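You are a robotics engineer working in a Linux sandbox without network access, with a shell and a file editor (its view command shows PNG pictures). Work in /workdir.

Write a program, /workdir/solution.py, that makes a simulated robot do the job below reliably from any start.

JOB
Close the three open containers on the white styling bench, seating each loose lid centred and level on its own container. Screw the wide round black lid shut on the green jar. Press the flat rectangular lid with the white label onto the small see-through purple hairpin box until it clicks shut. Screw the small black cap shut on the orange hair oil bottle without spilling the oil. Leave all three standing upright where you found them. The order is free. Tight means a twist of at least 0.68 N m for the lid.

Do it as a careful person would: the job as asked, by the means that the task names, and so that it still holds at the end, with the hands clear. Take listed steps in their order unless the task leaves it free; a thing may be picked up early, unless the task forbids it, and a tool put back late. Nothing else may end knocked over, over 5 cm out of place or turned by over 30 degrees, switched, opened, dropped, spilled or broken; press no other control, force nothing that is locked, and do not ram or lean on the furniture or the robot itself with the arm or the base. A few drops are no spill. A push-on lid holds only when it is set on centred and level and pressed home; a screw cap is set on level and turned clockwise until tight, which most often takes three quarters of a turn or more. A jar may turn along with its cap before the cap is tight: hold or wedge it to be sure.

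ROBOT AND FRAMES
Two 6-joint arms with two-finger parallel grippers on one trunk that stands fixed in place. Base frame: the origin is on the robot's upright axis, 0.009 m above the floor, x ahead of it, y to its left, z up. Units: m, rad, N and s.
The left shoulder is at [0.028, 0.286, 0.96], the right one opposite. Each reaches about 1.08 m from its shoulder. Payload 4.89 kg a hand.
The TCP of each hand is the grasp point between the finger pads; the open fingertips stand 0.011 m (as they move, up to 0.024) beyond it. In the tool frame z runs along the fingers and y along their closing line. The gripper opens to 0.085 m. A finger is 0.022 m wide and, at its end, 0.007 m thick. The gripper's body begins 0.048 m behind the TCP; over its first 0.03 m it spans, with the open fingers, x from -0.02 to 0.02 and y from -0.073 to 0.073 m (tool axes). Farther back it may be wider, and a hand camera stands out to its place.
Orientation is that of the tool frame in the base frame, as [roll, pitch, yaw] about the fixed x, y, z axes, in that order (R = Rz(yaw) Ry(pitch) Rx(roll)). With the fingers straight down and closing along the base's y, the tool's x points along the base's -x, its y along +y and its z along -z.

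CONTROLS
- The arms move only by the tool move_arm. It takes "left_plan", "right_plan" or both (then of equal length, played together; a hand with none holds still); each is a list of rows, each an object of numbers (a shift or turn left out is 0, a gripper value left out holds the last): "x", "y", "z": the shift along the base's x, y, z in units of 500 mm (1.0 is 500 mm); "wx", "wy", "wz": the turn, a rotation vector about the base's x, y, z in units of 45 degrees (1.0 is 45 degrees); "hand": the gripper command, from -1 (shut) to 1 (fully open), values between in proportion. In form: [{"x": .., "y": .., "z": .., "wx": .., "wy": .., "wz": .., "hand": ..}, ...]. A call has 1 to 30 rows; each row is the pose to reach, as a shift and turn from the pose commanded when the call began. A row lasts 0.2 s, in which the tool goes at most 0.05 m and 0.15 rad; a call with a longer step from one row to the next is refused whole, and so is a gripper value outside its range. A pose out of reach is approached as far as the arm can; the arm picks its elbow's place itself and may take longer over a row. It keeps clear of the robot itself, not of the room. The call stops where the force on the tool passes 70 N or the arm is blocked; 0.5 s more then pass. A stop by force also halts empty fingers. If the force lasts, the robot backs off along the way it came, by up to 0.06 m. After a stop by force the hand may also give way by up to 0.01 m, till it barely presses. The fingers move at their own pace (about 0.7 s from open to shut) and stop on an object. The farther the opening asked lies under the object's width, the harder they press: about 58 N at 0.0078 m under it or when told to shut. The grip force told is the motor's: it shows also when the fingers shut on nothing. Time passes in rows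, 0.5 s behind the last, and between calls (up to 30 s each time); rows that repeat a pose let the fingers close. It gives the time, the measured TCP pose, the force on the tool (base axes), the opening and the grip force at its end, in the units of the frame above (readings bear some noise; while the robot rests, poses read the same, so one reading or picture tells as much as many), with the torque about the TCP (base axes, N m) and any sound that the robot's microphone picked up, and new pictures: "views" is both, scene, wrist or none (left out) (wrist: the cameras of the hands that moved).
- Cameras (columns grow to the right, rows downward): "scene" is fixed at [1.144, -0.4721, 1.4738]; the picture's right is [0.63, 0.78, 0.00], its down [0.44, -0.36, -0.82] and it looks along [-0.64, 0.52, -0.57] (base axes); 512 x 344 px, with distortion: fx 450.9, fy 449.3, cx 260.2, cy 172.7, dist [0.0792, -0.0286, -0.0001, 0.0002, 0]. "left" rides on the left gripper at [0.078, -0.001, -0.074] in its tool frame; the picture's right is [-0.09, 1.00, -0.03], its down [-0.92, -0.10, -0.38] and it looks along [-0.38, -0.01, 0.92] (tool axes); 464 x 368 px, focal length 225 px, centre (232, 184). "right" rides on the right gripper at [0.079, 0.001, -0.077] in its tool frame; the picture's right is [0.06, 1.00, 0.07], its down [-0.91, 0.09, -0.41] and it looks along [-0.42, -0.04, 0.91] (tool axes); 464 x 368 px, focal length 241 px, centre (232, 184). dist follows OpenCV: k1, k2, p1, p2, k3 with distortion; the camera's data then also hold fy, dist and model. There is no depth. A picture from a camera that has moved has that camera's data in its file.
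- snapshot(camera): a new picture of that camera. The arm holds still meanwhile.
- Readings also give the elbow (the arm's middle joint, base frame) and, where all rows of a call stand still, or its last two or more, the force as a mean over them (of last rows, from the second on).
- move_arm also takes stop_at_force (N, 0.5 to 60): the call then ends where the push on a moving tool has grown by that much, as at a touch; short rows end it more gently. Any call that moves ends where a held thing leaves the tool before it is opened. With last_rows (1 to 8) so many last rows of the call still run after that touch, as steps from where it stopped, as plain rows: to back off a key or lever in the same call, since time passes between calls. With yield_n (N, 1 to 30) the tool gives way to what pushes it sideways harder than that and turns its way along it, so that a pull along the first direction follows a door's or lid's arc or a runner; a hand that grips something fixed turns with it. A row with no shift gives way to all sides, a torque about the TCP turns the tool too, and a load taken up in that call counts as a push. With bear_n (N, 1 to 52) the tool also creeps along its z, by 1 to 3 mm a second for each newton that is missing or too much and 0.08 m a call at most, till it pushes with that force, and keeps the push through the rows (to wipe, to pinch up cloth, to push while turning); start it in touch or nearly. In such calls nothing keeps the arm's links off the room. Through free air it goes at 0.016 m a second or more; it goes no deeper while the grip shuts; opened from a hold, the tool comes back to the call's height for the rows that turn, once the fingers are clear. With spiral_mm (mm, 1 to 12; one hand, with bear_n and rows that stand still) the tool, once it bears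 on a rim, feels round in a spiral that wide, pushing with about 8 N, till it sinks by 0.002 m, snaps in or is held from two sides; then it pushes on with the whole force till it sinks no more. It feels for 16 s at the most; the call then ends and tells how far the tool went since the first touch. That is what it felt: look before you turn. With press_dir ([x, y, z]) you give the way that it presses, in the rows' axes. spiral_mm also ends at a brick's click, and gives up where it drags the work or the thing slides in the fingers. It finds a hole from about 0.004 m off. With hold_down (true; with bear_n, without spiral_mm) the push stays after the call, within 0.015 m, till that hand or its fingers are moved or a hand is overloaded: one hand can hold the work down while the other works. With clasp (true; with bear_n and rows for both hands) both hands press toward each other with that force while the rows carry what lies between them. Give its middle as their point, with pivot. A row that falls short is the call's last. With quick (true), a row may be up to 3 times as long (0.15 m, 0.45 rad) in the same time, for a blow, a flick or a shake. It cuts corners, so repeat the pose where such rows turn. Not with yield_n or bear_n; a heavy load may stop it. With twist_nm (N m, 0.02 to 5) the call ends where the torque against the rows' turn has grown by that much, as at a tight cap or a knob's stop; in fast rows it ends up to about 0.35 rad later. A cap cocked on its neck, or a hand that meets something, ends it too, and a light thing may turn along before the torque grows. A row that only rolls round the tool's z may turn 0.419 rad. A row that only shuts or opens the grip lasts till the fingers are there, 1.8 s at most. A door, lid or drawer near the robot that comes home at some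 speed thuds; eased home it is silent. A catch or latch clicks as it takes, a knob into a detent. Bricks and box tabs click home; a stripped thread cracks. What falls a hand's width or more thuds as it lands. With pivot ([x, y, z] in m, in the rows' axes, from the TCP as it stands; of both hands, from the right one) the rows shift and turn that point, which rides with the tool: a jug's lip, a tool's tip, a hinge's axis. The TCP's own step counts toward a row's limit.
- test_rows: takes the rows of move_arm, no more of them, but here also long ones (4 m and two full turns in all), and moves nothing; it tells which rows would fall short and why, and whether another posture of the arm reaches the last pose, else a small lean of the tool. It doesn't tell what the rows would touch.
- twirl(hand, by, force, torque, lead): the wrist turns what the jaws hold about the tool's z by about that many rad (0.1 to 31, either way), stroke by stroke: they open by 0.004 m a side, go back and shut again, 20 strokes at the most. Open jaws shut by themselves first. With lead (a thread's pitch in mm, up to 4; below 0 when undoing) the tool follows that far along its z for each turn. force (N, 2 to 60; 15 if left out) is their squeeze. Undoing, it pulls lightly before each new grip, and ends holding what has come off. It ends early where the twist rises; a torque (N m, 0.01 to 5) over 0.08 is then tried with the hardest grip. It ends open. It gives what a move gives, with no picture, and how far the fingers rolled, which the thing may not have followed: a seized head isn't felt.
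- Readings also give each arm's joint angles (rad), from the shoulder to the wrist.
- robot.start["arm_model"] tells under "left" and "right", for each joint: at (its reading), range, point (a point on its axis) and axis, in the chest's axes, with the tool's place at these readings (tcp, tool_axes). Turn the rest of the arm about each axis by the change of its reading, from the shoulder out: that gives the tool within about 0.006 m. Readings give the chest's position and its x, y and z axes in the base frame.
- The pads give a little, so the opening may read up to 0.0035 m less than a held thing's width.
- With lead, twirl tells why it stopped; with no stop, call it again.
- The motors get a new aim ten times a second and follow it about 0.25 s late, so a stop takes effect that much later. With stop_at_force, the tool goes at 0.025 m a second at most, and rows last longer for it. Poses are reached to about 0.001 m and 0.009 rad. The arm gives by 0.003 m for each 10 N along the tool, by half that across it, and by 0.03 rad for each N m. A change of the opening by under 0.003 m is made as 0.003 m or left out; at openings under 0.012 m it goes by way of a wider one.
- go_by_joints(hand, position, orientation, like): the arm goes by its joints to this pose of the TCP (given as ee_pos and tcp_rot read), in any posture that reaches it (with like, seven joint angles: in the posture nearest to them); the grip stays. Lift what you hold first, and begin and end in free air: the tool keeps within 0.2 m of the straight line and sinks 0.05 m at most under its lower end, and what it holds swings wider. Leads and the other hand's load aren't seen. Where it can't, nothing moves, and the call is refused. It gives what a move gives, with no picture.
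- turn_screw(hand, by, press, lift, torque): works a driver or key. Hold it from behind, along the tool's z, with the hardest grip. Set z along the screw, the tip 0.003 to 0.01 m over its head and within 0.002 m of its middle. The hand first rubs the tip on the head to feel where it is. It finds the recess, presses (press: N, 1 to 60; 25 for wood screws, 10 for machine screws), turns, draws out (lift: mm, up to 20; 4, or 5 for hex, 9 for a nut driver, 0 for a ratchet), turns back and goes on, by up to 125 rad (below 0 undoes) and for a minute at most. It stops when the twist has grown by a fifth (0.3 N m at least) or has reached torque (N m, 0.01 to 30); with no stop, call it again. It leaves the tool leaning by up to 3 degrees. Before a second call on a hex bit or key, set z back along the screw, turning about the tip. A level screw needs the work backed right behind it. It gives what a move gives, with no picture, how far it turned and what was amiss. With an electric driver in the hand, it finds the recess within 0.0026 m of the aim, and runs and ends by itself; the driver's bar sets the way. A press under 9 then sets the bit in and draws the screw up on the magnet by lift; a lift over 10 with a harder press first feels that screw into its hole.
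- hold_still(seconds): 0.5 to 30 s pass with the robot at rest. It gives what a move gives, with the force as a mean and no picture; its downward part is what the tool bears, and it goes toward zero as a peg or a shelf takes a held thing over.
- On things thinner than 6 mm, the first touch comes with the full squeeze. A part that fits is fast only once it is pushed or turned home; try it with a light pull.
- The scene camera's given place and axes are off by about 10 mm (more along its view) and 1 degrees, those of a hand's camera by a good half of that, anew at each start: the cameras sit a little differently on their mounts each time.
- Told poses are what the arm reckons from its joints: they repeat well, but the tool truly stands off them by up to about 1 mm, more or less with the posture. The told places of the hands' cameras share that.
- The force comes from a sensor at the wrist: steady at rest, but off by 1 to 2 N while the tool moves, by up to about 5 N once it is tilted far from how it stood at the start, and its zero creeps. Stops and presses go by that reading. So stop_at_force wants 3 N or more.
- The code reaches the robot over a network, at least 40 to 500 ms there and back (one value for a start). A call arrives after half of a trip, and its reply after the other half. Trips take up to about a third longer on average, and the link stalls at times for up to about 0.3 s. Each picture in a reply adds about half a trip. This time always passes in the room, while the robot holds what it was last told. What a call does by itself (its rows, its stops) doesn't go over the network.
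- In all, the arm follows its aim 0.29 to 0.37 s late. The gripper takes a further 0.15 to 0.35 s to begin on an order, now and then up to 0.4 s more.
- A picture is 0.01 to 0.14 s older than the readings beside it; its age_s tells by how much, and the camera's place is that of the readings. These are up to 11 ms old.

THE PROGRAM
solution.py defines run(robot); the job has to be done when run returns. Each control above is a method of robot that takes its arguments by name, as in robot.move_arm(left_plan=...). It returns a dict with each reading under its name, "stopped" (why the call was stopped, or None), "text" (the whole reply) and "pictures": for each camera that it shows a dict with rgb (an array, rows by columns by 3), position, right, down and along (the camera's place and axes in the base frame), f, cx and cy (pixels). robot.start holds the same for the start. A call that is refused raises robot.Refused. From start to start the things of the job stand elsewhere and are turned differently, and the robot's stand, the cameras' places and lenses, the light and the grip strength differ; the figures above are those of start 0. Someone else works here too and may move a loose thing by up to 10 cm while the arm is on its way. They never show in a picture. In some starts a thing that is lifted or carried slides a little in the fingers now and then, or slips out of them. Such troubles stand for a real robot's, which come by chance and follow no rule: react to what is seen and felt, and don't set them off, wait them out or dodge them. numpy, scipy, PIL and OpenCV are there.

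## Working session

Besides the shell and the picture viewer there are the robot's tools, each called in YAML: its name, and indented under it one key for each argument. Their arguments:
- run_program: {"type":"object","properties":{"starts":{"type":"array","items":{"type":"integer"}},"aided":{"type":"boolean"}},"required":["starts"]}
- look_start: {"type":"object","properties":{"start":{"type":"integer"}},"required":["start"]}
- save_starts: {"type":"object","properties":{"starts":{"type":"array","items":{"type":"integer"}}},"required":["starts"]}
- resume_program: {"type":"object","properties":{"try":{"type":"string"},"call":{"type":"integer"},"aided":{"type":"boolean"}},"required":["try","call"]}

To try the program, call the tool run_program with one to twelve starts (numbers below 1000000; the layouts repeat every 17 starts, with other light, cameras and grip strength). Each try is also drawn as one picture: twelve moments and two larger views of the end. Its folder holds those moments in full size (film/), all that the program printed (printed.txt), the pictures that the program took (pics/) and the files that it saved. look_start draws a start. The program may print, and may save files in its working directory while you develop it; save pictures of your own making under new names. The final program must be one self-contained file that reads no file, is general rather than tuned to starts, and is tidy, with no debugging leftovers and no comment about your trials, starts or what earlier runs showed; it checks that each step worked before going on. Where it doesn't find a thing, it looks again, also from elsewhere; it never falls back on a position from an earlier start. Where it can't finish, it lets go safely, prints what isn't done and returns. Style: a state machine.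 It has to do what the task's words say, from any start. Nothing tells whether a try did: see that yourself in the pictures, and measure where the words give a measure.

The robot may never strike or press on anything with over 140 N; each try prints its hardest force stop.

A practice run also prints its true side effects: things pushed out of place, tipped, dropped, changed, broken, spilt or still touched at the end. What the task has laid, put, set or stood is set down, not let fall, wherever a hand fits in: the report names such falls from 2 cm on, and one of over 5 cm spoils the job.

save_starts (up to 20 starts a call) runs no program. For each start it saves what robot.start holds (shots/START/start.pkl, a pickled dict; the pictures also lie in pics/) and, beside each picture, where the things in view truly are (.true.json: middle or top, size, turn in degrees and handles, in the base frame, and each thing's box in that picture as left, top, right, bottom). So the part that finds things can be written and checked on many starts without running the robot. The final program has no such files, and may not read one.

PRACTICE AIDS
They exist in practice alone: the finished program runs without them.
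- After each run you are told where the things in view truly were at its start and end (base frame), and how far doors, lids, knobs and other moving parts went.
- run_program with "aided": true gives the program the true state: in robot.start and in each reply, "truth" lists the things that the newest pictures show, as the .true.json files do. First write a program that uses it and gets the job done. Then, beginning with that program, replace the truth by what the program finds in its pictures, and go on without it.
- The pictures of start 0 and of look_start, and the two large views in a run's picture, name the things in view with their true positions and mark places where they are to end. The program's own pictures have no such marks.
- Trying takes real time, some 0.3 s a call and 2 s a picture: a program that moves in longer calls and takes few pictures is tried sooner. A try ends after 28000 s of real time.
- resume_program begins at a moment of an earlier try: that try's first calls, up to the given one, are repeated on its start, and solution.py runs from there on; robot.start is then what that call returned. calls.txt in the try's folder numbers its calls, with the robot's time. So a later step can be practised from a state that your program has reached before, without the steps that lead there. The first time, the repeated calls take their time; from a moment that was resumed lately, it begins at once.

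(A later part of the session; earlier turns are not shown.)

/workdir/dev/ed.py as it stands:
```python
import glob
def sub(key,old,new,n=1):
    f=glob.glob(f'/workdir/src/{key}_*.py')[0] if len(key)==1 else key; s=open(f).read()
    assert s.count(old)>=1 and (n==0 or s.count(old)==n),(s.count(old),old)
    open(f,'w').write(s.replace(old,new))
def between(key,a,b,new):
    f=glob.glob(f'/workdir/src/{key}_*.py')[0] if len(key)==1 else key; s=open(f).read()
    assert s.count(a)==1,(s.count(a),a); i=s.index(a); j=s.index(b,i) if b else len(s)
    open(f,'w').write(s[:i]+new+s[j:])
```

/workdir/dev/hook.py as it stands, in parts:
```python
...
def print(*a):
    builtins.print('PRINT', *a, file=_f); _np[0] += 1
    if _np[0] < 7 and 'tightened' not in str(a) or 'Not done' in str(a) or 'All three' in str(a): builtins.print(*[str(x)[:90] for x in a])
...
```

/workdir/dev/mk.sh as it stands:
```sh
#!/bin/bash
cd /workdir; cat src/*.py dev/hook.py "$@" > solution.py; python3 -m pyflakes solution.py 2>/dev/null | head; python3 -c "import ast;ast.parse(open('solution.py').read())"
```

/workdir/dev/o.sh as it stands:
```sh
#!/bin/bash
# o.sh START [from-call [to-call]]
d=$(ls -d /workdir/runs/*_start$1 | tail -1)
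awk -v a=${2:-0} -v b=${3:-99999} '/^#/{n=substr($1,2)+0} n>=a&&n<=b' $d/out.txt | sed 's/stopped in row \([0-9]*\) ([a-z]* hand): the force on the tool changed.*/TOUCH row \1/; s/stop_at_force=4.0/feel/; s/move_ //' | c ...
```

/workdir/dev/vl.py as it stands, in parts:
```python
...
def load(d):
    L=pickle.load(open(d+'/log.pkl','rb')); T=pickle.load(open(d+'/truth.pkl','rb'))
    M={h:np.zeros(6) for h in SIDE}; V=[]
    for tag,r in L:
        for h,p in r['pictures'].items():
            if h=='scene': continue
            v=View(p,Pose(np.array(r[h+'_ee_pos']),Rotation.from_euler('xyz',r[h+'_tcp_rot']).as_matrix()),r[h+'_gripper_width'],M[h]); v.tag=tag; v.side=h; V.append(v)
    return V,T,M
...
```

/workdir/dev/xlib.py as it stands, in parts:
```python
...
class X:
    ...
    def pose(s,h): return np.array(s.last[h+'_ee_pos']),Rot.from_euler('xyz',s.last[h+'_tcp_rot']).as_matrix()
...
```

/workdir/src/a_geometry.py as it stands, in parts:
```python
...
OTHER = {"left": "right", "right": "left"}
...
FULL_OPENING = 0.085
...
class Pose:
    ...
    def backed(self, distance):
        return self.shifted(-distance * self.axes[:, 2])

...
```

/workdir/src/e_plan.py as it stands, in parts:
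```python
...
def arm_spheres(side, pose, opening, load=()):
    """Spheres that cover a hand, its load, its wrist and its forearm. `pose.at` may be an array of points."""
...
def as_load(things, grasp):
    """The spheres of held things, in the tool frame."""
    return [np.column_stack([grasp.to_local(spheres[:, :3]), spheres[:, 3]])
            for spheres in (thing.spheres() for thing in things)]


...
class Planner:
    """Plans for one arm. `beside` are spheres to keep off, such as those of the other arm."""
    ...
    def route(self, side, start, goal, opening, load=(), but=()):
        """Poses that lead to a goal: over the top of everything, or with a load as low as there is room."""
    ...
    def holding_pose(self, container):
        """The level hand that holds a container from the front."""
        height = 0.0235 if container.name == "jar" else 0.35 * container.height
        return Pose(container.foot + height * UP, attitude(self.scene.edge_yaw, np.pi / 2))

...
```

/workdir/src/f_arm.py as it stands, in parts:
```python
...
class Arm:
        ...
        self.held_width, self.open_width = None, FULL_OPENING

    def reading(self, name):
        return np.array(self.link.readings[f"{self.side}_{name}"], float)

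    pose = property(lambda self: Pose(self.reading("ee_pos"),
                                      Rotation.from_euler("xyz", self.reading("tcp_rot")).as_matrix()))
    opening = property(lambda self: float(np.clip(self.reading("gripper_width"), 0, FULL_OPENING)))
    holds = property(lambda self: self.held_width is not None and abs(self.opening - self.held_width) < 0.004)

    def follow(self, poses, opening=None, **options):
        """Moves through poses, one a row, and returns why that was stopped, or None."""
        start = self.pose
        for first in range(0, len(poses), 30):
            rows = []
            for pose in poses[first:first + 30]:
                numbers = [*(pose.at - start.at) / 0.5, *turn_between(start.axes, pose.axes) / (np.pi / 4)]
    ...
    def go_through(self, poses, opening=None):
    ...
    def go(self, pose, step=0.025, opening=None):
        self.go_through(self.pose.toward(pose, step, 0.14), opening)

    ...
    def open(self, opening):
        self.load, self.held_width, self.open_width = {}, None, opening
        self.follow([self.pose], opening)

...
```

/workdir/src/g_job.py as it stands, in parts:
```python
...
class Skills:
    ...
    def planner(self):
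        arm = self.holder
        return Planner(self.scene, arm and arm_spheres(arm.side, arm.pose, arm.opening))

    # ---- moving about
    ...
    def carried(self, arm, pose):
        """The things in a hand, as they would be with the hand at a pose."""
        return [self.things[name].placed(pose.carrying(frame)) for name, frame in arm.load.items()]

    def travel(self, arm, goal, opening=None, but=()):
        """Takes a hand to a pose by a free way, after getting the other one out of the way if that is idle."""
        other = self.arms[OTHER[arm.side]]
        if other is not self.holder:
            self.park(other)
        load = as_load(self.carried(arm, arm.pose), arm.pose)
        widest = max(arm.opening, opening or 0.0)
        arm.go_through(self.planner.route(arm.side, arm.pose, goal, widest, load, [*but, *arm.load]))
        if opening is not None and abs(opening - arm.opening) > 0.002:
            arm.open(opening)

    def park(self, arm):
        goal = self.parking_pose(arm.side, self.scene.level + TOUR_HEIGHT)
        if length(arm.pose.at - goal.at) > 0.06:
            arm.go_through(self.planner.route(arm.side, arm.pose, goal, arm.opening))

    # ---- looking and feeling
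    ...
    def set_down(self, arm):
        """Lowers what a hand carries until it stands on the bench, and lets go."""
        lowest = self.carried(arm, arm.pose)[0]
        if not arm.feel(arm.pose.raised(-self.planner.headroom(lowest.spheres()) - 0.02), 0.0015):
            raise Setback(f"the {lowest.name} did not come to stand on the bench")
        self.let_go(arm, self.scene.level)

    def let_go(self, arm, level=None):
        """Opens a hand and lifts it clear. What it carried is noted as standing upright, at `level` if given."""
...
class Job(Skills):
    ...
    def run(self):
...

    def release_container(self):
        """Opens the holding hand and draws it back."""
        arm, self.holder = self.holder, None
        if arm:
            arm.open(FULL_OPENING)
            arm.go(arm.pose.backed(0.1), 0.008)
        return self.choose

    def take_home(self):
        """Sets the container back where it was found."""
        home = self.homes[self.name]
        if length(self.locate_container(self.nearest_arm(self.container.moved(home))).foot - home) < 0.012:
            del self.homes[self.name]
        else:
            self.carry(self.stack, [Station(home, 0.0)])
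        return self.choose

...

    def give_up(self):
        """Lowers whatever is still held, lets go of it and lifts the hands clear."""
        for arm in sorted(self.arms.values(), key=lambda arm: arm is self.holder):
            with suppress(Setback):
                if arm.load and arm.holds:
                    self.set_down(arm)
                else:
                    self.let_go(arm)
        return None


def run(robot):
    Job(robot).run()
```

```bash
cd /workdir && cat src/d_scene.py; dev/o.sh 9 | tail -40
```

```text
# --------------------------------------------------------------------------
# The bench and what stands on it
# --------------------------------------------------------------------------

WORK_AREA = np.array([[0.56, -0.8], [1.1, 0.8]])
MAP_STEP, VOXEL = 0.003, 0.008
MOUNT_SPREADS = (0.005, 0.005, 0.01, 0.008, 0.008, 0.008)
PLACE_SPREADS = {X: 0.01, Y: 0.01, YAW: 0.3}
POSE_SPREADS = {**PLACE_SPREADS, FOOT: 0.015, TILT_X: 0.3, TILT_Y: 0.3}
SURE = 0.58  # the share of its outline by which a thing counts as seen


def grid(area, step, z):
    xs, ys = (np.arange(low, high + step / 2, step) for low, high in area.T)
    return np.stack(np.meshgrid(xs, ys, [z], indexing="ij"), axis=-1)[:, :, 0]


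def around(point, radius):
    return point[:2] + radius * np.array([[-1.0], [1.0]])


def fuse(views, mask, points):
    """The mean of a mask over the views that have each point in sight."""
    values = np.array([view.shows(mask, points) for view in views])
    return np.nansum(values, axis=0) / (np.isfinite(values).sum(axis=0) + 0.5)


def mean_over(image, patch):
    return cv2.filter2D(image, -1, patch / patch.sum())


def likely_places(thing, views, area, count):
    """Copies of a thing at the places where a patch of its colour and size shows."""
    plane = grid(area, MAP_STEP, thing.foot[2])
    colour, light = (fuse(views, mask, plane + thing.kind.plain_at * thing.height * UP)
                     for mask in (thing.kind.colour, "light"))
    patch = grid(around(np.zeros(2), 22 * MAP_STEP), MAP_STEP, 0.0)
    yaws = [0.0] if thing.is_round else np.arange(24) * np.pi / 12
    scores = []
    for yaw in yaws:
        model = thing.moved(np.zeros(3), yaw)
        gap = model.distance(patch)
        scores.append(mean_over(colour, gap < -0.002) - mean_over(colour, (gap > 0.005) & (gap < 0.018)))
        if thing.name == "box lid":
            beside = Label(model).distance(patch)
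            contrast = mean_over(light, beside < 0) - mean_over(light, (beside > 0) & (beside < 0.006))
            scores[-1] += 6 * np.clip(contrast, 0, 0.2) * mean_over(colour, (gap < 0) & (beside > 0))
    score, best_yaw = np.max(scores, axis=0), np.argmax(scores, axis=0)
    peaks = [tuple(cell) for cell in np.argwhere((score == ndimage.maximum_filter(score, 15)) & (score > 0.06))]
    peaks.sort(key=lambda cell: -score[cell])
    return [thing.moved(plane[cell], yaws[best_yaw[cell]]) for cell in peaks[:count]]


def rough_jar(views):
    """The jar, about where the views agree on something green; None if they do not."""
    levels = np.arange(0.62, 1.04, 0.008)
    space = np.array([grid(WORK_AREA, 0.008, z) for z in levels])
    green = ndimage.gaussian_filter(fuse(views, "green", space) ** 2, 2.2)
    if green.max() < 0.02:
        return None
    return Thing("jar", space[np.unravel_index(green.argmax(), green.shape)] - 0.008 * UP)


class Scene:
    """What is known of the bench, the six things of the job and everything else that stands there."""

    def __init__(self):
        self.mounts = {side: np.zeros(6) for side in SIDE}
        self.things = {}
        self.level = self.edge = self.edge_yaw = self.edge_span = None
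        self.voxels = self.seen = self.seen_bare = self.room = None

    def is_raised(self, thing):
        """Whether a thing lies on another and not on the bench."""
        return bool(thing.foot[2] > self.level + 0.004)

    def inset(self, points):
        """How far points lie inside the bench's front edge and its ends."""
        ahead, along, _ = np.moveaxis(self.edge.to_local(points), -1, 0)
        return np.minimum(ahead, np.minimum(along - self.edge_span[0], self.edge_span[1] - along))

    def measure(self, thing, views, spreads, reaches=(10, 7, 5, 3, 2.5), extra=()):
        """Fits a thing to views, in place, and returns how well it then shows."""
        pairs = [(view, thing) for view in views if view.holds(thing.foot)]
        unknowns = [*unknowns_of(thing, spreads), *extra]
        return support(fit(pairs, unknowns, self.things.values(), reaches)) if pairs else 0.0

    def refine(self, thing, views):
        """Fits a thing's place and the camera's mount to a few views taken with one hand."""
        mount = [Unknown([views[0].mount], index, 0.03 * spread) for index, spread in enumerate(MOUNT_SPREADS)]
        self.measure(thing, views, PLACE_SPREADS, (5, 3, 2.5), mount)

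    def best_fit(self, guesses, views, spreads):
        """Fits guesses at one thing and returns the one that shows best, or None, with its mark."""
        best, best_mark = None, SURE
        for thing in guesses:
            width, height = thing.width, thing.height
            mark = self.measure(thing, views, spreads)
            mark -= 2 * abs(thing.width / width - 1) + abs(thing.height / height - 1) / 2
            taken = any(other.distance(thing.foot) < -0.003 and abs(other.foot[2] - thing.foot[2]) < 0.01
                        for other in self.things.values() if other.name != thing.name)
            if mark > best_mark and not taken and thing.vertices()[:, 2].min() > self.level - 0.006:
                best, best_mark = thing, mark
        return best, best_mark

    def find(self, model, views, area, spreads=PLACE_SPREADS):
        """A copy of the model, upright and as high as that, where the views show it; or None."""
        return self.best_fit([model.moved(model.foot), *likely_places(model, views, area, 5)], views, spreads)[0]

    def find_fallen(self, lid, views, area):
        """A copy of a lid where the views show it, be it tilted or on top of something; or None."""
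        seeds = [seed for height in np.arange(0, 0.065, 0.015)
                 for seed in likely_places(lid.moved((self.level + height) * UP), views, area, 2)]
        tilts = [(0.0, 0.0), *product((0.6, 1.3), np.arange(4) * np.pi / 2)]
        guesses = [seed.tipped(angle * heading(seed.yaw + way)) for seed in seeds for angle, way in tilts]
        found, mark = self.best_fit([lid.placed(lid.frame()), *guesses], views, POSE_SPREADS)
        if found is None:
            return None
        for height in (self.level, found.foot[2]):
            flat = found.moved([*found.foot[:2], height])
            if self.measure(flat, views, PLACE_SPREADS) > mark - 0.08:
                return flat
        return found

    @staticmethod
    def has_left(thing, views):
        """Whether the views have a thing's place in sight and show none of its colour there."""
        inside = (thing.vertices() + thing.middle) / 2
        colour = np.array([view.shows(thing.kind.colour, inside) for view in views])
        return np.isfinite(colour).mean() > 0.4 and np.nanmean(colour) < 0.15

    def calibrate(self, views, level=None):
        """Fits the cameras' mounts, the things and, unless it is given, the bench's height to each other."""
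        things = list(self.things.values())
        unknowns = [Unknown([mount], index, spread, mount[index]) for mount in self.mounts.values()
                    for index, spread in enumerate(MOUNT_SPREADS)]
        if level is None:
            unknowns.append(Unknown([thing.values for thing in things], FOOT, 0.02))
        for thing in things:
            thing.values[FOOT] = level or thing.foot[2]
            sizes = {WIDTH: 0.05 * thing.width, HEIGHT: 0.05 * thing.height, LONG_SIDE: 0.02}
            unknowns += unknowns_of(thing, {**PLACE_SPREADS, **sizes})
        pairs = [(view, thing) for view in views for thing in things if view.holds(thing.foot)]
        fit(pairs, unknowns, things, (12, 12, 10, 8, 6, 4, 3, 2.5, 2.5) if level is None else (4, 3, 2.5, 2.5))
        self.level = float(things[0].foot[2])

    def map_out(self, views):
        """Finds the things in views of the whole bench and returns the names of those still missing."""
        jar = rough_jar(views)
        if jar is None:
            return list(KINDS)
        self.things = {"jar": jar}
        self.calibrate(views)
        for name in list(KINDS)[1:]:
            model = Thing(name, self.level * UP)
            model.values[[WIDTH, HEIGHT]] *= [jar.width / jar.kind.width, jar.height / jar.kind.height]
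            sizes = {WIDTH: 0.02 * model.width, HEIGHT: 0.02 * model.height, LONG_SIDE: 0.02}
            thing = self.find(model, views, WORK_AREA, {**PLACE_SPREADS, **sizes})
            if thing:
                self.things[name] = thing
                if thing.is_round:
                    self.calibrate(views)
        self.find_edge(views)
        self.voxels = np.stack([grid(WORK_AREA, VOXEL, self.level + z) for z in np.arange(0.006, 0.2, VOXEL)], 2)
        self.seen, self.seen_bare = np.zeros((2,) + self.voxels.shape[:3])
        self.carve(views)
        return [name for name in KINDS if name not in self.things]

    def find_edge(self, views):
        """The front edge, as a frame whose x points into the bench, and how far it runs to both sides."""
        feet = np.array([thing.foot for thing in self.things.values()])
        area = np.array([[0.45, -0.45], [0.9, 0.45]])
        plane = grid(area, MAP_STEP, self.level)
        light = np.array([view.shows("light", plane) for view in views])
        rises = np.clip(light[:, 2:] - light[:, :-2], -0.1, 0.1)
        rise = np.nansum(rises, axis=0) / (np.isfinite(rises).sum(axis=0) + 0.5)
        along = np.arange(-0.44, 0.44, 0.01)

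        def contrast(x, yaw):
            line = np.array([x, 0.0]) + along[:, None] * heading(yaw + np.pi / 2)[:2]
            return sample(rise, ((line - area[0]) / MAP_STEP - [1, 0])[:, ::-1], 0.0)

        lines = [(x, yaw) for x, yaw in product(np.arange(0.5, 0.85, 0.002), np.arange(-0.3, 0.3, 0.006))
                 if np.min((feet - [x, 0, 0]) @ heading(yaw)) > 0.005]
        x, yaw = max(lines, key=lambda line: contrast(*line).mean())
        self.edge, self.edge_yaw = Pose(np.array([x, 0.0, self.level]), turn(yaw * UP)), yaw
        sharp = along[ndimage.uniform_filter1d(contrast(x, yaw), 5) > 0.4 * contrast(x, yaw).mean()]
        self.edge_span = sharp.min(), sharp.max()

    def carve(self, views):
        """Frees the space through which the views see bare bench; the rest counts as taken."""
        for view in views:
            bare = view.shows("bare", self.voxels)
            self.seen += np.isfinite(bare)
            self.seen_bare += bare > 0.5
        for thing in self.things.values():
            self.seen_bare[thing.distance(self.voxels) < 0.016] += 1000
        solid = (self.seen_bare < np.clip(0.2 * self.seen, 1, 2)) & (self.edge.to_local(self.voxels)[..., 0] > 0.01)
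        solid[:, :, 2:] = np.logical_and.accumulate(solid[:, :, 2:], axis=2)
        solid = ndimage.binary_opening(solid, np.ones((2, 2, 1)))
        self.room = ndimage.distance_transform_edt(~solid, VOXEL) - VOXEL / 2

    def clearance(self, spheres, but=()):
        """The least gap between a set of spheres (x, y, z, radius) and what stands on the bench."""
        points, radii = spheres[..., :3], spheres[..., 3]
        cells = (points - self.voxels[0, 0, 0]) / VOXEL
        inside = np.clip(cells, 0, np.array(self.room.shape) - 1)
        gap = ndimage.map_coordinates(self.room, np.moveaxis(inside, -1, 0), order=1)
        gap += np.linalg.norm(cells - inside, axis=-1) * VOXEL
        for thing in self.things.values():
            if thing.name not in but:
                gap = np.minimum(gap, thing.distance(points))
        return np.min(gap - radii, axis=-1)


  STATE recover jar
#115 r n1  t=253 p(674.0 -83.0 1006.6) yaw-14 l6.5 F(2.1 0.9 -0.5) Tz-0.10 w85.2 g0 stops so far: 1, the hardest at 92 N
#116 r n4  t=254 p(673.6 -82.3 1051.8) yaw-14 l6.6 F(0.3 1.3 -0.2) Tz-0.06 w85.2 g0 stops so far: 1, the hardest at 92 N
  STATE release_container jar
  STATE choose jar
  STATE take_home jar
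#117 l n18  t=258 p(539.6 480.2 1162.3) yaw-0 l0.4 F(0.9 0.2 0.5) Tz-0.02 w85.2 g0 stops so far: 1, the hardest at 92 N
#118 r n16  t=262 p(680.9 -101.5 1107.2) yaw-103 l0.1 F(0.6 1.0 0.4) Tz0.00 w85.2 g0 stops so far: 1, the hardest at 92 N
#119 look r TRUE jar[680 -101 892-951 y158 t0] jar lid[680 -101 938-955 y-15 t0]
#120 r n24  t=268 p(681.0 -101.4 1107.3) yaw78 l0.2 F(-0.1 0.6 0.8) Tz-0.03 w85.2 g0 stops so far: 1, the hardest at 92 N
#121 look r
  neighbour jar (-0.9 0.1 0.0)
#122 r n1  t=269 p(680.9 -101.4 1107.3) yaw78 l0.2 F(-0.1 1.3 1.3) Tz-0.03 w85.2 g0 stops so far: 1, the hardest at 92 N
#123 r n13  t=273 p(679.2 -101.1 999.0) yaw27 l0.1 F(-0.5 0.7 0.8) Tz-0.01 w85.2 g0 stops so far: 1, the hardest at 92 N
#124 look r
  confirm jar lid 0.78 (0.2 0.3 0.0)
#125 r n7 feel t=275 p(679.1 -101.3 969.3) yaw28 l0.2 F(-0.1 1.0 0.7) Tz-0.02 w85.2 g0 stops so far: 1, the hardest at 92 N
#126 r n2  t=276 p(679.9 -101.9 968.2) yaw27 l0.3 F(-0.7 0.9 1.1) Tz-0.03 w85.2 g0 stops so far: 1, the hardest at 92 N
#127 r n2  t=277 p(679.4 -101.3 969.4) yaw28 l0.2 F(0.8 0.0 0.6) Tz-0.02 w85.2 g0 stops so far: 1, the hardest at 92 N
#128 r n4 feel t=279 p(680.0 -101.3 953.6) yaw28 l0.2 F(-0.4 0.2 0.9) Tz-0.01 w85.2 g0 stops so far: 1, the hardest at 92 N
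#129 r n1  t=281 p(679.7 -101.6 954.0) yaw28 l0.1 F(0.2 0.7 1.0) Tz-0.03 w78.9 g49 stops so far: 1, the hardest at 92 N
#130 look r TRUE jar[680 -102 892-951 y158 t0] jar lid[680 -102 938-955 y-14 t0]
  gripped 0.79 (-0.9 -0.4 0.0) (1.2 0.3 16.2) 79.74
#131 r n23  t=286 p(860.6 -145.3 958.6) yaw28 l0.1 F(0.3 0.5 -0.6) Tz-0.01 w78.9 g49 stops so far: 1, the hardest at 92 N
#132 look r TRUE jar[861 -145 896-955 y158 t0] jar lid[861 -145 942-959 y-14 t0]
  load jar lid 0.71 0.86 (-1.5 0.1 1.5) 1.85
#133 r n17 feel t=288 p(860.7 -144.8 954.2) yaw28 l0.1 F(1.1 1.0 1.8) Tz-0.01 w78.9 g48 stops so far: 1, the hardest at 92 N TOUCH row 6
#134 r n1  t=290 p(860.7 -144.8 954.2) yaw28 l0.1 F(1.0 0.7 1.4) Tz-0.02 w85.2 g0 stops so far: 1, the hardest at 92 N
#135 r n5  t=291 p(860.4 -145.4 999.0) yaw28 l0.1 F(-0.3 1.1 0.2) Tz-0.03 w85.2 g0 stops so far: 1, the hardest at 92 N
  STATE choose jar
  STATE take_home jar
#136 r n14  t=295 p(830.6 -155.8 1107.6) yaw77 l11.6 F(0.0 0.3 0.9) Tz-0.03 w85.2 g0 stops so far: 1, the hardest at 92 N
#137 look r TRUE jar[861 -145 892-951 y158 t0] jar lid[861 -145 938-955 y-14 t0]
#138 r n24  t=300 p(830.4 -155.0 1106.9) yaw-103 l11.2 F(0.1 -0.4 0.8) Tz-0.01 w85.2 g0 stops so far: 1, the hardest at 92 N
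#139 look r
  neighbour jar (1.8 0.4 0.0)
  STATE choose jar
  STATE stand_clear None
#140 r n17  t=305 p(539.6 -479.6 1162.0) yaw-0 l0.4 F(0.1 0.6 0.4) Tz-0.01 w85.2 g0 stops so far: 1, the hardest at 92 N
PRINT Not done: the box is not closed; the bottle is not closed.
```

```bash
cd /workdir && dev/o.sh 9 100 115 | cut -c1-260; ls runs | tail -5; ls runs/019_start9; python3 - <<'E'
import pickle
s=pickle.load(open('shots/0/start.pkl','rb'))
print(s['arm_model']['right'])
E
```

```text
#100 r n7 feel t=202 p(680.6 -100.5 972.0) yaw28 l0.4 F(0.4 0.8 0.8) Tz-0.01 w77.5 g48
#101 r n2  t=203 p(681.3 -101.7 971.9) yaw28 l0.4 F(0.1 1.1 0.3) Tz-0.01 w77.5 g48
#102 r n2  t=204 p(680.3 -101.3 970.9) yaw28 l0.4 F(0.4 0.4 0.7) Tz-0.01 w77.5 g48
#103 r n19 feel t=207 p(680.4 -101.4 958.4) yaw28 l0.3 F(-2.2 -0.3 9.7) Tz-0.01 w77.5 g48 TOUCH row 11
  seat depth (-0.4 -0.2 -8.3)
  STATE screw_lid jar
#104 twirl r n0 by=9.5 force=10 torque=0.25 lead=4.0 t=234 p(680.5 -101.7 957.9) yaw-8 l0.6 F(0.1 0.1 -0.1) Tz-0.02 w85.2 g0 fingers rolled: 4.503 strokes: 4 stopped: the twist at the wrist rose to the torque asked for
  STATE tighten_lid jar
#105 r n1  t=236 p(680.5 -101.6 958.3) yaw-8 l0.6 F(0.4 -0.3 0.7) Tz-0.02 w78.0 g49
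#106 r n2  t=237 p(680.4 -101.7 958.3) yaw-10 l0.7 F(0.3 -0.1 1.4) Tz1.10 w78.0 g49
#107 r n2  t=238 p(680.3 -101.8 958.3) yaw-10 l0.6 F(0.4 -0.2 1.0) Tz1.25 w78.0 g49
#108 r n2  t=239 p(680.4 -101.8 958.3) yaw-8 l0.6 F(0.4 1.2 0.4) Tz0.38 w78.0 g49
#109 l n1  t=241 p(678.9 -102.0 915.5) yaw-2 l90.1 F(-1.2 0.7 1.4) Tz-0.17 w85.2 g0
#110 r n1  t=242 p(680.2 -101.8 958.2) yaw-9 l0.6 F(0.1 0.8 0.2) Tz-0.03 w85.2 g0
#111 r n5  t=244 p(680.1 -102.0 1002.7) yaw-9 l0.6 F(0.7 0.6 -0.1) Tz-0.04 w85.2 g0
PRINT The jar lid is tightened with 1.27 N m.
  STATE release_container jar
#112 l n1  t=245 p(678.9 -101.9 915.6) yaw-2 l90.1 F(-1.4 0.9 1.4) Tz-0.19 w85.2 g0
#113 l n14  t=248 p(579.3 -97.6 916.1) yaw-2 l90.1 F(-0.6 1.2 1.5) Tz-0.24 w85.2 g0
  STATE choose jar
  STATE take_home jar
#114 l n29  t=252 p(572.8 -13.8 1112.0) yaw-4 l72.7 F(0.5 -1.8 0.8) Tz0.06 w85.2 g0 stops so far: 1, the hardest at 92 N stopped in row 14 (left hand): the force on the tool passed its limit at 92 N (the readings are from after the
PRINT Setback: the left hand was stopped: stopped in row 14 (left hand): the force on the tool passed its limit at 92 N (the readings are from after the stop) (hand on the other arm); the commanded pose is now the measured one
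  STATE recover jar
#115 r n1  t=253 p(674.0 -83.0 1006.6) yaw-14 l6.5 F(2.1 0.9 -0.5) Tz-0.10 w85.2 g0 stops so far: 1, the hardest at 92 N
018_start9
019_start14
019_start16
019_start4
019_start9
calls.txt
film
film.png
out.txt
pics
pics.pkl
printed.txt
scene.pkl
solution.py
{'at': [0.0939, -0.07557, 0.0, 1.59209, 1.51669, 1.57097, 0.09442], 'range': [[-2.96706, 2.96706], [-1.65806, 1.95477], [0.0, 0.0], [0.03491, 2.86234], [-1.15192, 4.76475], [-2.96706, 2.96706], [-3.05433, 3.05433]], 'point': [[0.06, -0.42, 0.0], [0.0471, -0.2826, 0.0], [0.0471, -0.2826, 0.0], [0.0274, -0.416, 0.4238], [0.4171, -0.3794, 0.445], [0.4052, -0.2529, 0.445], [0.5048, -0.2436, 0.345]], 'axis': [[0.0, 0.0, 1.0], [-0.0937, 0.9956, 0.0], [0.0, 0.0, 0.0], [-0.0937, 0.9956, 0.0], [0.0937, -0.9956, 0.0], [-0.9956, -0.0937, -0.0001], [0.0001, -0.0002, -1.0]], 'slides': [False, False, False, False, False, False, False], 'tcp': [0.5048, -0.2436, 0.203], 'tool_axes': [[-1.0, 0.0006, -0.0001], [0.0006, 1.0, -0.0002], [0.0001, -0.0002, -1.0]]}
```

```bash
cd /workdir && python3 - <<'E'
import sys; sys.path.insert(0,'dev')
from ed import *
sub('g','''        arm = self.holder
        return Planner(self.scene, arm and arm_spheres(arm.side, arm.pose, arm.opening))
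''','''        return Planner(self.scene, self.holder and self.holder.spheres)
''')
sub('g','''        load = as_load(self.carried(arm, arm.pose), arm.pose)
        widest = max(arm.opening, opening or 0.0)
        arm.go_through(self.planner.route(arm.side, arm.pose, goal, widest, load, [*but, *arm.load]))
''','''        load = as_load(self.carried(arm, arm.pose), arm.pose)
        self.pass_by(arm, goal, max(arm.opening, opening or 0.0), load, [*but, *arm.load])
''')
sub('g','''            arm.go_through(self.planner.route(arm.side, arm.pose, goal, arm.opening))
''','''            self.pass_by(arm, goal, arm.opening)

    def pass_by(self, arm, goal, opening, load=(), but=()):
        """Takes a hand to a pose, clear of the things on the bench and of the other arm."""
        planner = Planner(self.scene, self.arms[OTHER[arm.side]].spheres)
        arm.go_through(planner.route(arm.side, arm.pose, goal, opening, load, but))
''')
between('g','''    def release_container(self):''','''    def take_home''','''    def release_container(self):
        """Opens the holding hand, gets the other one out of its way, and draws it back."""
        if self.holder:
            self.holder.open(FULL_OPENING)
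            self.park(self.worker)
            self.holder.go(self.planner.holding_pose(self.container).backed(0.1), 0.008)
            self.holder = None
        return self.choose

''')
sub('g','''            self.holder.go(self.planner.holding_pose(self.container).backed(0.1), 0.008)
            self.holder = None
''','''            arm, self.holder = self.holder, None
            arm.go(arm.pose.backed(0.1), 0.008)
''')
between('g','''    def give_up(self):''','''def run(robot)''','''    def give_up(self):
        """Lowers whatever is still held, lets go of it and takes the hands clear."""
        for arm in self.arms.values():
            with suppress(Setback):
                if arm.load and arm.holds:
                    self.set_down(arm)
                elif arm is not self.holder:
                    self.let_go(arm)
        with suppress(Setback):
            self.release_container()
        return None


''')
sub('f','''    holds = property(''','''    spheres = property(lambda self: arm_spheres(self.side, self.pose, self.opening))
    holds = property(''')
E
dev/mk.sh
```

```text
(no output)
```

run_program:
  starts: [9,13,15,4]
  aided: true

```text
start 9: the program ran to its end; ended at 577 s after 257 calls; force stops 0; side effects: none; picture: runs/020_start9/film.png
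truly, at the start (base frame, m): hair clay jar middle [0.861, -0.145, 0.921], turned 162.0 degrees; hairpin box middle [0.667, -0.325, 0.914], turned -43.0 degrees; hair oil bottle middle [0.878, 0.306, 0.963], turned -19.0 degrees; hairpin middle [0.66, -0.333, 0.898], turned -48.0 degrees; hairpin middle [0.668, -0.325, 0.898], turned -44.0 degrees; hairpin box lid middle [0.699, -0.222, 0.896], turned -109.0 degrees
truly, at the end (base frame, m): hair clay jar middle [0.861, -0.145, 0.921], turned 155.0 degrees; hairpin box middle [0.667, -0.325, 0.914], turned -43.0 degrees; hair oil bottle middle [0.878, 0.305, 0.963], turned -20.0 degrees; hairpin box lid middle [0.667, -0.325, 0.941], turned 137.0 degrees; hairpin middle [0.66, -0.333, 0.898], turned -48.0 degrees; hairpin middle [0.668, -0.324, 0.898], turned -44.0 degrees; hairpin middle [0.676, -0.316, 0.898], turned -40.0 degrees; lid middle [0.878, 0.305, 1.026], turned -8.0 degrees
truly, parts that move: purple clip jaw turns from 0 (shut) to 32 (open) degrees: -0 at the start, -0 to -0 on the way, -0 at the end; teal clip jaw turns from 0 (shut) to 32 (open) degrees: -0 at the start, -0 to -0 on the way, -0 at the end; teal straightener arm turns from -6 (shut) to 0 (open) degrees: -6 at the start, -6 to -6 on the way, -6 at the end; curling tong lever turns from 0 (shut) to 22 (open) degrees: -0 at the start, -0 to -0 on the way, -0 at the end; teal straightener switch turns from -10 (shut) to 10 (open) degrees: -10 at the start, -10 to -10 on the way, -10 at the end; curling tong switch turns from -10 (shut) to 10 (open) degrees: -10 at the start, -10 to -10 on the way, -10 at the end; brush drawer slides from 0 (shut) to 405 (open) mm: 0 at the start, 0 to 0 on the way, 0 at the end; orange clip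 jaw turns from 0 (shut) to 32 (open) degrees: -0 at the start, -0 to -0 on the way, -0 at the end
All three are closed and in their places.

start 13: the program ran to its end; ended at 681 s after 253 calls; force stops 0; side effects: none; picture: runs/020_start13/film.png
truly, at the start (base frame, m): hair clay jar middle [0.871, 0.121, 0.905], turned 106.0 degrees; hairpin box middle [0.857, -0.349, 0.898], turned 110.0 degrees; hair oil bottle middle [0.914, 0.246, 0.947], turned -102.0 degrees; lid middle [0.814, 0.28, 0.887], turned -73.0 degrees; hairpin box lid middle [0.83, -0.2, 0.88], turned -119.0 degrees
truly, at the end (base frame, m): hair clay jar middle [0.873, 0.12, 0.905], turned 107.0 degrees; hairpin box middle [0.857, -0.35, 0.898], turned 111.0 degrees; hair oil bottle middle [0.912, 0.242, 0.947], turned -113.0 degrees; hairpin box lid middle [0.857, -0.35, 0.924], turned -70.0 degrees; brush pot middle [0.902, -0.55, 0.952], turned 149.0 degrees
truly, parts that move: teal straightener arm turns from -6 (shut) to 0 (open) degrees: -6 at the start, -6 to -6 on the way, -6 at the end; teal straightener switch turns from -10 (shut) to 10 (open) degrees: -10 at the start, -10 to -10 on the way, -10 at the end; curling tong lever turns from 0 (shut) to 22 (open) degrees: -0 at the start, -0 to -0 on the way, -0 at the end; curling tong switch turns from -10 (shut) to 10 (open) degrees: -10 at the start, -10 to -10 on the way, -10 at the end; brush drawer slides from 0 (shut) to 393 (open) mm: 0 at the start, 0 to 0 on the way, 0 at the end; purple clip jaw turns from 0 (shut) to 32 (open) degrees: -0 at the start, -0 to -0 on the way, -0 at the end; orange clip jaw turns from 0 (shut) to 32 (open) degrees: -0 at the start, -0 to -0 on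 the way, -0 at the end; teal clip jaw turns from 0 (shut) to 32 (open) degrees: -0 at the start, -0 to -0 on the way, -0 at the end
All three are closed and in their places.

start 15: the program ran to its end; ended at 572 s after 259 calls; force stops 0; side effects: none; picture: runs/020_start15/film.png
truly, at the start (base frame, m): hair clay jar middle [0.919, -0.048, 0.815], turned -73.0 degrees; hairpin box middle [0.827, -0.387, 0.809], turned 72.0 degrees; hair oil bottle middle [0.821, 0.24, 0.852], turned 25.0 degrees; lid middle [0.825, 0.105, 0.799], turned -104.0 degrees
truly, at the end (base frame, m): hair clay jar middle [0.92, -0.048, 0.815], turned -76.0 degrees; hairpin box middle [0.826, -0.388, 0.809], turned 73.0 degrees; hair oil bottle middle [0.821, 0.24, 0.852], turned 10.0 degrees; hairpin box lid middle [0.826, -0.388, 0.832], turned -108.0 degrees; lid middle [0.821, 0.24, 0.909], turned -29.0 degrees; brush pot middle [0.899, 0.399, 0.856], turned 44.0 degrees
truly, parts that move: teal straightener switch turns from -10 (shut) to 10 (open) degrees: -10 at the start, -10 to -10 on the way, -10 at the end; teal straightener arm turns from -6 (shut) to 0 (open) degrees: -6 at the start, -6 to -6 on the way, -6 at the end; curling tong switch turns from -10 (shut) to 10 (open) degrees: -10 at the start, -10 to -10 on the way, -10 at the end; curling tong lever turns from 0 (shut) to 22 (open) degrees: -0 at the start, -0 to -0 on the way, -0 at the end; brush drawer slides from 0 (shut) to 365 (open) mm: 0 at the start, 0 to 0 on the way, 0 at the end; purple clip jaw turns from 0 (shut) to 32 (open) degrees: -0 at the start, -0 to -0 on the way, -0 at the end; orange clip jaw turns from 0 (shut) to 32 (open) degrees: -0 at the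 start, -0 to -0 on the way, -0 at the end; teal clip jaw turns from 0 (shut) to 32 (open) degrees: -0 at the start, -0 to -0 on the way, -0 at the end
All three are closed and in their places.

start 4: the program ran to its end; ended at 666 s after 298 calls; force stops 0; side effects: none; picture: runs/020_start4/film.png
truly, at the start (base frame, m): hair clay jar middle [0.877, -0.011, 0.945], turned -177.0 degrees; hairpin box middle [0.85, -0.232, 0.937], turned 162.0 degrees; hair oil bottle middle [0.757, -0.062, 0.987], turned -86.0 degrees; hairpin box lid middle [0.742, -0.175, 0.918], turned -101.0 degrees; brush pot middle [0.81, -0.412, 0.992], turned 34.0 degrees
truly, at the end (base frame, m): hair clay jar middle [0.876, -0.011, 0.945], turned 162.0 degrees; hairpin box middle [0.849, -0.231, 0.937], turned 161.0 degrees; hair oil bottle middle [0.75, -0.051, 0.987], turned -110.0 degrees; brush pot middle [0.81, -0.412, 0.992], turned 34.0 degrees
truly, parts that move: purple clip jaw turns from 0 (shut) to 32 (open) degrees: -0 at the start, -0 to -0 on the way, -0 at the end; teal clip jaw turns from 0 (shut) to 32 (open) degrees: -0 at the start, -0 to -0 on the way, -0 at the end; teal straightener arm turns from -6 (shut) to 0 (open) degrees: -6 at the start, -6 to -6 on the way, -6 at the end; curling tong lever turns from 0 (shut) to 22 (open) degrees: -0 at the start, -0 to -0 on the way, -0 at the end; curling tong switch turns from -10 (shut) to 10 (open) degrees: -10 at the start, -10 to -10 on the way, -10 at the end; teal straightener switch turns from -10 (shut) to 10 (open) degrees: -10 at the start, -10 to -10 on the way, -10 at the end; orange clip jaw turns from 0 (shut) to 32 (open) degrees: -0 at the start, -0 to -0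 on the way, -0 at the end; roller drawer slides from 0 (shut) to 401 (open) mm: 0 at the start, 0 to 0 on the way, 0 at the end
Setback: the right hand was stopped: stopped in row 17 (right hand): the held thing left t
All three are closed and in their places.
```

```bash
cd /workdir && dev/o.sh 4 | grep -n -E "STATE|PRINT|TRUE.*bottle" | cut -c1-220 | tail -50; dev/o.sh 13 | grep -E "twirl|STATE" | cut -c1-200 | tail -20
```

```text
1:  STATE survey None
3:#2 look l TRUE jar[877 -11 915-975 y-177 t0] box[850 -232 915-960 y162 t0] bottle[757 -62 915-1060 y-86 t0] cap[826 282 915-937 y-33 t0] jar lid[763 81 915-932 y-57 t0] box lid[742 -175 915-922 y-101 t0] pot[810 -412 9
51:  STATE choose None
52:  STATE fetch_box_lid box
72:  STATE lay_box_lid box
74:PRINT Setback: the right hand was stopped: stopped in row 17 (right hand): the held thing left the tool; the commanded pose is now the measured one
75:  STATE recover box
78:  STATE release_container box
79:  STATE choose box
80:  STATE search box
91:  STATE choose box
92:  STATE fetch_box_lid box
115:  STATE lay_box_lid box
125:  STATE press_box_lid box
138:  STATE choose box
139:  STATE bring_to_edge jar
165:  STATE hold_container jar
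180:  STATE fetch_lid jar
200:  STATE seat_lid jar
207:  STATE screw_lid jar
209:  STATE tighten_lid jar
221:PRINT The jar lid is tightened with 1.20 N m.
222:  STATE release_container jar
226:  STATE choose jar
227:  STATE take_home jar
254:  STATE choose jar
255:  STATE take_home jar
262:  STATE choose jar
263:  STATE bring_to_edge bottle
279:#222 look r TRUE bottle[741 -2 920-1065 y-86 t0]
284:  STATE hold_container bottle
287:#228 look r TRUE bottle[741 -2 915-1060 y-86 t0]
296:  STATE fetch_lid bottle
298:#237 look l TRUE bottle[741 -3 915-1060 y-86 t0]
300:#239 look l TRUE bottle[741 -2 915-1060 y-86 t0]
316:  STATE seat_lid bottle
323:  STATE screw_lid bottle
325:  STATE tighten_lid bottle
340:PRINT The cap is tightened with 0.79 N m.
341:  STATE release_container bottle
345:  STATE choose bottle
346:  STATE take_home bottle
348:#274 look r TRUE bottle[739 -2 915-1060 y-109 t0] cap[739 -2 1041-1064 y35 t0]
362:#285 look r TRUE bottle[753 -57 913-1063 y-110 t5] cap[756 -61 1040-1066 y34 t5]
367:  STATE choose bottle
368:  STATE take_home bottle
371:#291 look r TRUE bottle[750 -51 915-1060 y-110 t0] cap[750 -51 1041-1064 y34 t0]
379:  STATE choose bottle
380:  STATE stand_clear None
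382:PRINT All three are closed and in their places.
  STATE release_container jar
  STATE choose jar
  STATE take_home jar
  STATE choose jar
  STATE take_home jar
  STATE choose jar
  STATE bring_to_edge bottle
  STATE hold_container bottle
  STATE fetch_lid bottle
  STATE seat_lid bottle
  STATE screw_lid bottle
#217 twirl l n0 by=9.5 force=10 torque=0.25 lead=4.0 t=592 p(769.8 162.0 1024.5) yaw-38 l0.4 F(0.0 -0.9 1.1) Tz0.01 w48.4 g0 fingers rolled: 4.52 strokes: 4 stopped: the twist at the wrist rose to the
  STATE tighten_lid bottle
  STATE release_container bottle
  STATE choose bottle
  STATE take_home bottle
  STATE choose bottle
  STATE take_home bottle
  STATE choose bottle
  STATE stand_clear None
```

```bash
cd /workdir && dev/o.sh 4 62 76 | cut -c1-250; dev/o.sh 4 229 236 | cut -c1-200; dev/o.sh 4 252 293 | cut -c1-230
```

```text
#62 r n15 feel t=123 p(742.2 -174.6 937.7) yaw79 l0.2 F(-0.2 0.0 -0.3) Tz0.01 w65.9 g0
#63 r n8 feel t=125 p(741.7 -174.7 932.7) yaw79 l0.1 F(-0.5 0.9 0.8) Tz0.02 w65.9 g1 TOUCH row 7
#64 r n2  t=126 p(741.9 -175.7 937.0) yaw79 l0.2 F(0.6 0.7 0.2) Tz0.00 w65.9 g0
#65 r n1  t=128 p(741.4 -174.9 937.0) yaw79 l0.2 F(0.3 0.3 0.2) Tz0.00 w50.7 g18
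#66 look r TRUE box lid[741 -175 915-923 y-101 t0]
  gripped 0.83 (0.1 0.7 0.0) (-0.8 -0.2 22.1) 50.81
  STATE lay_box_lid box
#67 r n17  t=132 p(850.6 -232.4 1005.0) yaw-17 l0.2 F(-0.1 0.1 -0.7) Tz0.00 w44.0 g0 stopped in row 17 (right hand): the held thing left the tool; the commanded pose is now the measured one
PRINT Setback: the right hand was stopped: stopped in row 17 (right hand): the held thing left the tool; the commanded pose is now the measured one
  STATE recover box
#68 r n1  t=134 p(850.6 -232.3 1005.1) yaw-17 l0.2 F(0.2 -0.1 -0.4) Tz0.00 w65.1 g0
#69 r n4  t=135 p(850.5 -232.1 1049.8) yaw-17 l0.2 F(-0.2 0.4 -0.5) Tz-0.01 w65.1 g0
  STATE release_container box
  STATE choose box
  STATE search box
#70 r n14  t=139 p(809.6 -243.0 1130.1) yaw-77 l11.3 F(1.1 0.3 1.1) Tz0.00 w65.1 g0
#71 r n1  t=140 p(809.6 -243.0 1130.1) yaw-77 l11.3 F(1.2 0.3 0.9) Tz-0.01 w85.1 g0
#72 look r TRUE box lid[850 -232 961-969 y161 t0]
#73 r n24  t=146 p(810.3 -242.6 1129.8) yaw103 l11.3 F(0.7 0.6 1.1) Tz-0.01 w85.1 g0
#74 look r
#75 r n4  t=148 p(764.8 -253.2 1129.6) yaw103 l23.0 F(2.0 1.2 1.4) Tz-0.03 w85.1 g0
#76 look r
#229 r n25  t=498 p(741.0 -1.1 1130.0) yaw-103 l0.2 F(0.3 -0.3 0.1) Tz0.00 w85.1 g0
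#230 look r
  neighbour jar (-0.5 -0.3 0.0)
#231 r n30  t=505 p(640.0 0.5 990.0) yaw-2 l90.1 F(6.5 1.5 6.3) Tz-0.23 w85.1 g0
#232 r n2  t=506 p(640.9 0.6 966.0) yaw-2 l90.0 F(6.3 1.1 5.9) Tz-0.19 w85.1 g0
#233 r n4  t=508 p(697.6 -0.6 965.4) yaw-1 l90.0 F(5.4 0.7 6.0) Tz-0.14 w85.1 g0
#234 r n15 feel t=511 p(740.3 -1.8 965.5) yaw-1 l90.0 F(6.4 0.5 5.9) Tz-0.10 w85.1 g0
#235 r n1  t=513 p(740.2 -1.9 965.5) yaw-2 l90.0 F(5.8 1.5 5.7) Tz-0.21 w43.7 g32
  STATE fetch_lid bottle
#236 l n19  t=518 p(740.3 -2.2 1129.0) yaw77 l0.1 F(-0.6 0.1 0.2) Tz0.00 w85.1 g0
#252 look l TRUE cap[740 -2 1084-1106 y-31 t0]
  load cap 0.57 0.56 (5.2 1.2 -9.1) 1.08
#253 l n7 feel t=551 p(739.9 -2.4 1093.0) yaw-2 l0.1 F(-0.8 -0.1 0.2) Tz0.00 w32.9 g32
#254 l n24 feel t=554 p(740.5 -2.3 1073.5) yaw-2 l0.1 F(-0.9 0.7 1.1) Tz0.00 w32.9 g32 TOUCH row 17
  seat depth (0.2 0.0 -14.3)
  STATE screw_lid bottle
#255 twirl l n0 by=9.5 force=10 torque=0.25 lead=4.0 t=584 p(740.2 -2.2 1070.2) yaw-58 l0.0 F(-1.1 0.9 -0.4) Tz0.00 w48.8 g0 fingers rolled: 4.869 strokes: 4 stopped: the twist at the wrist rose to the torque asked for
  STATE tighten_lid bottle
#256 l n1  t=586 p(740.2 -2.3 1070.3) yaw-58 l0.0 F(-1.3 0.9 0.3) Tz0.00 w32.9 g31
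#257 l n2  t=587 p(740.2 -2.3 1070.2) yaw-61 l0.0 F(-1.4 0.7 0.1) Tz0.01 w32.9 g32
#258 l n2  t=588 p(740.2 -2.5 1070.2) yaw-64 l0.1 F(-1.0 0.2 -0.3) Tz0.56 w32.9 g32
#259 l n2  t=589 p(740.2 -2.5 1070.2) yaw-65 l0.1 F(-1.7 -0.3 -0.3) Tz0.61 w32.9 g31
#260 l n2  t=591 p(740.1 -2.6 1070.2) yaw-66 l0.1 F(-1.8 -0.1 -0.5) Tz0.67 w32.9 g31
#261 l n2  t=592 p(740.1 -2.6 1070.2) yaw-68 l0.2 F(-1.3 -0.2 0.2) Tz0.73 w32.9 g31
#262 l n2  t=593 p(740.1 -2.7 1070.2) yaw-68 l0.2 F(-1.2 -0.6 0.1) Tz0.75 w32.9 g31
#263 l n2  t=594 p(739.9 -2.4 1070.2) yaw-69 l0.2 F(-1.2 -0.6 -0.2) Tz0.78 w32.9 g31
#264 l n2  t=595 p(739.9 -2.5 1070.2) yaw-70 l0.2 F(-1.2 0.1 0.0) Tz0.79 w32.9 g31
#265 l n2  t=596 p(739.9 -2.5 1070.2) yaw-71 l0.2 F(-1.0 -0.5 -0.1) Tz0.79 w32.9 g31
#266 l n2  t=598 p(739.9 -2.5 1070.2) yaw-69 l0.2 F(-1.2 -0.2 0.5) Tz0.33 w32.9 g32
#267 r n1  t=599 p(740.1 -1.8 965.6) yaw-2 l90.0 F(7.0 1.2 6.4) Tz-0.19 w85.1 g0
#268 l n1  t=601 p(739.9 -2.5 1070.2) yaw-70 l0.2 F(-1.3 0.3 0.1) Tz0.00 w46.6 g0
#269 l n4  t=602 p(740.2 -1.7 1115.2) yaw-70 l0.2 F(-1.3 0.3 -0.4) Tz0.00 w46.6 g0
PRINT The cap is tightened with 0.79 N m.
  STATE release_container bottle
#270 r n1  t=603 p(740.1 -1.7 965.5) yaw-2 l90.0 F(7.1 0.9 5.8) Tz-0.15 w85.1 g0
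#271 l n20  t=608 p(539.8 479.9 1184.6) yaw0 l0.3 F(-0.9 0.6 -0.3) Tz-0.01 w46.6 g0
#272 r n14  t=612 p(639.9 0.8 965.2) yaw-1 l90.0 F(6.5 0.5 5.6) Tz-0.11 w85.1 g0
  STATE choose bottle
  STATE take_home bottle
#273 r n30  t=618 p(740.3 -2.0 1133.8) yaw77 l0.1 F(0.4 -0.2 -0.2) Tz0.01 w85.1 g0
#274 look r TRUE bottle[739 -2 915-1060 y-109 t0] cap[739 -2 1041-1064 y35 t0]
#275 r n24  t=624 p(740.3 -2.5 1133.0) yaw-103 l0.2 F(0.1 0.0 0.1) Tz0.01 w85.1 g0
#276 look r
  neighbour jar (-0.5 0.1 0.0)
#277 r n1  t=626 p(740.3 -2.5 1132.9) yaw-103 l0.2 F(0.6 0.0 -0.3) Tz0.00 w47.4 g0
#278 r n19  t=631 p(738.6 -2.9 1114.5) yaw28 l0.1 F(0.3 0.0 0.2) Tz0.03 w47.4 g0
#279 look r
  confirm cap 0.57 (-1.8 -0.4 0.0)
#280 r n6 feel t=633 p(739.6 -2.1 1088.5) yaw28 l0.0 F(0.0 -0.2 -0.1) Tz0.01 w47.4 g0
#281 r n5 feel t=634 p(739.8 -2.3 1068.9) yaw28 l0.1 F(0.1 0.1 0.3) Tz0.03 w47.4 g0
#282 r n1  t=636 p(739.8 -2.3 1069.0) yaw28 l0.1 F(0.2 0.3 0.5) Tz0.03 w33.3 g32
#283 look r
  gripped 0.61 (-1.3 -0.6 0.0) (1.9 0.4 27.6) 35.23
#284 r n11  t=639 p(756.7 -61.2 1075.2) yaw28 l0.2 F(0.0 1.6 2.0) Tz0.00 w34.0 g32
#285 look r TRUE bottle[753 -57 913-1063 y-110 t5] cap[756 -61 1040-1066 y34 t5]
  load cap 0.06 0.57 (-2.6 1.0 12.4) 2.26
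#286 r n18 feel t=641 p(756.5 -61.1 1075.2) yaw28 l0.2 F(-0.1 1.6 0.5) Tz0.00 w34.0 g32 TOUCH row 4
#287 r n1  t=642 p(756.5 -61.1 1075.2) yaw28 l0.2 F(0.1 1.0 -0.8) Tz0.00 w47.7 g0
#288 r n4  t=644 p(756.9 -61.2 1120.3) yaw28 l0.2 F(0.6 0.2 -0.5) Tz-0.02 w47.7 g0
  STATE choose bottle
  STATE take_home bottle
#289 r n9  t=646 p(754.8 -61.4 1132.8) yaw77 l0.1 F(1.0 0.1 -0.6) Tz-0.01 w47.7 g0
#290 r n1  t=648 p(754.8 -61.4 1132.8) yaw77 l0.1 F(0.6 0.2 -0.4) Tz0.00 w85.1 g0
#291 look r TRUE bottle[750 -51 915-1060 y-110 t0] cap[750 -51 1041-1064 y34 t0]
#292 r n24  t=654 p(754.9 -61.5 1133.5) yaw-103 l0.3 F(0.3 0.3 -0.4) Tz0.01 w85.1 g0
#293 look r
```

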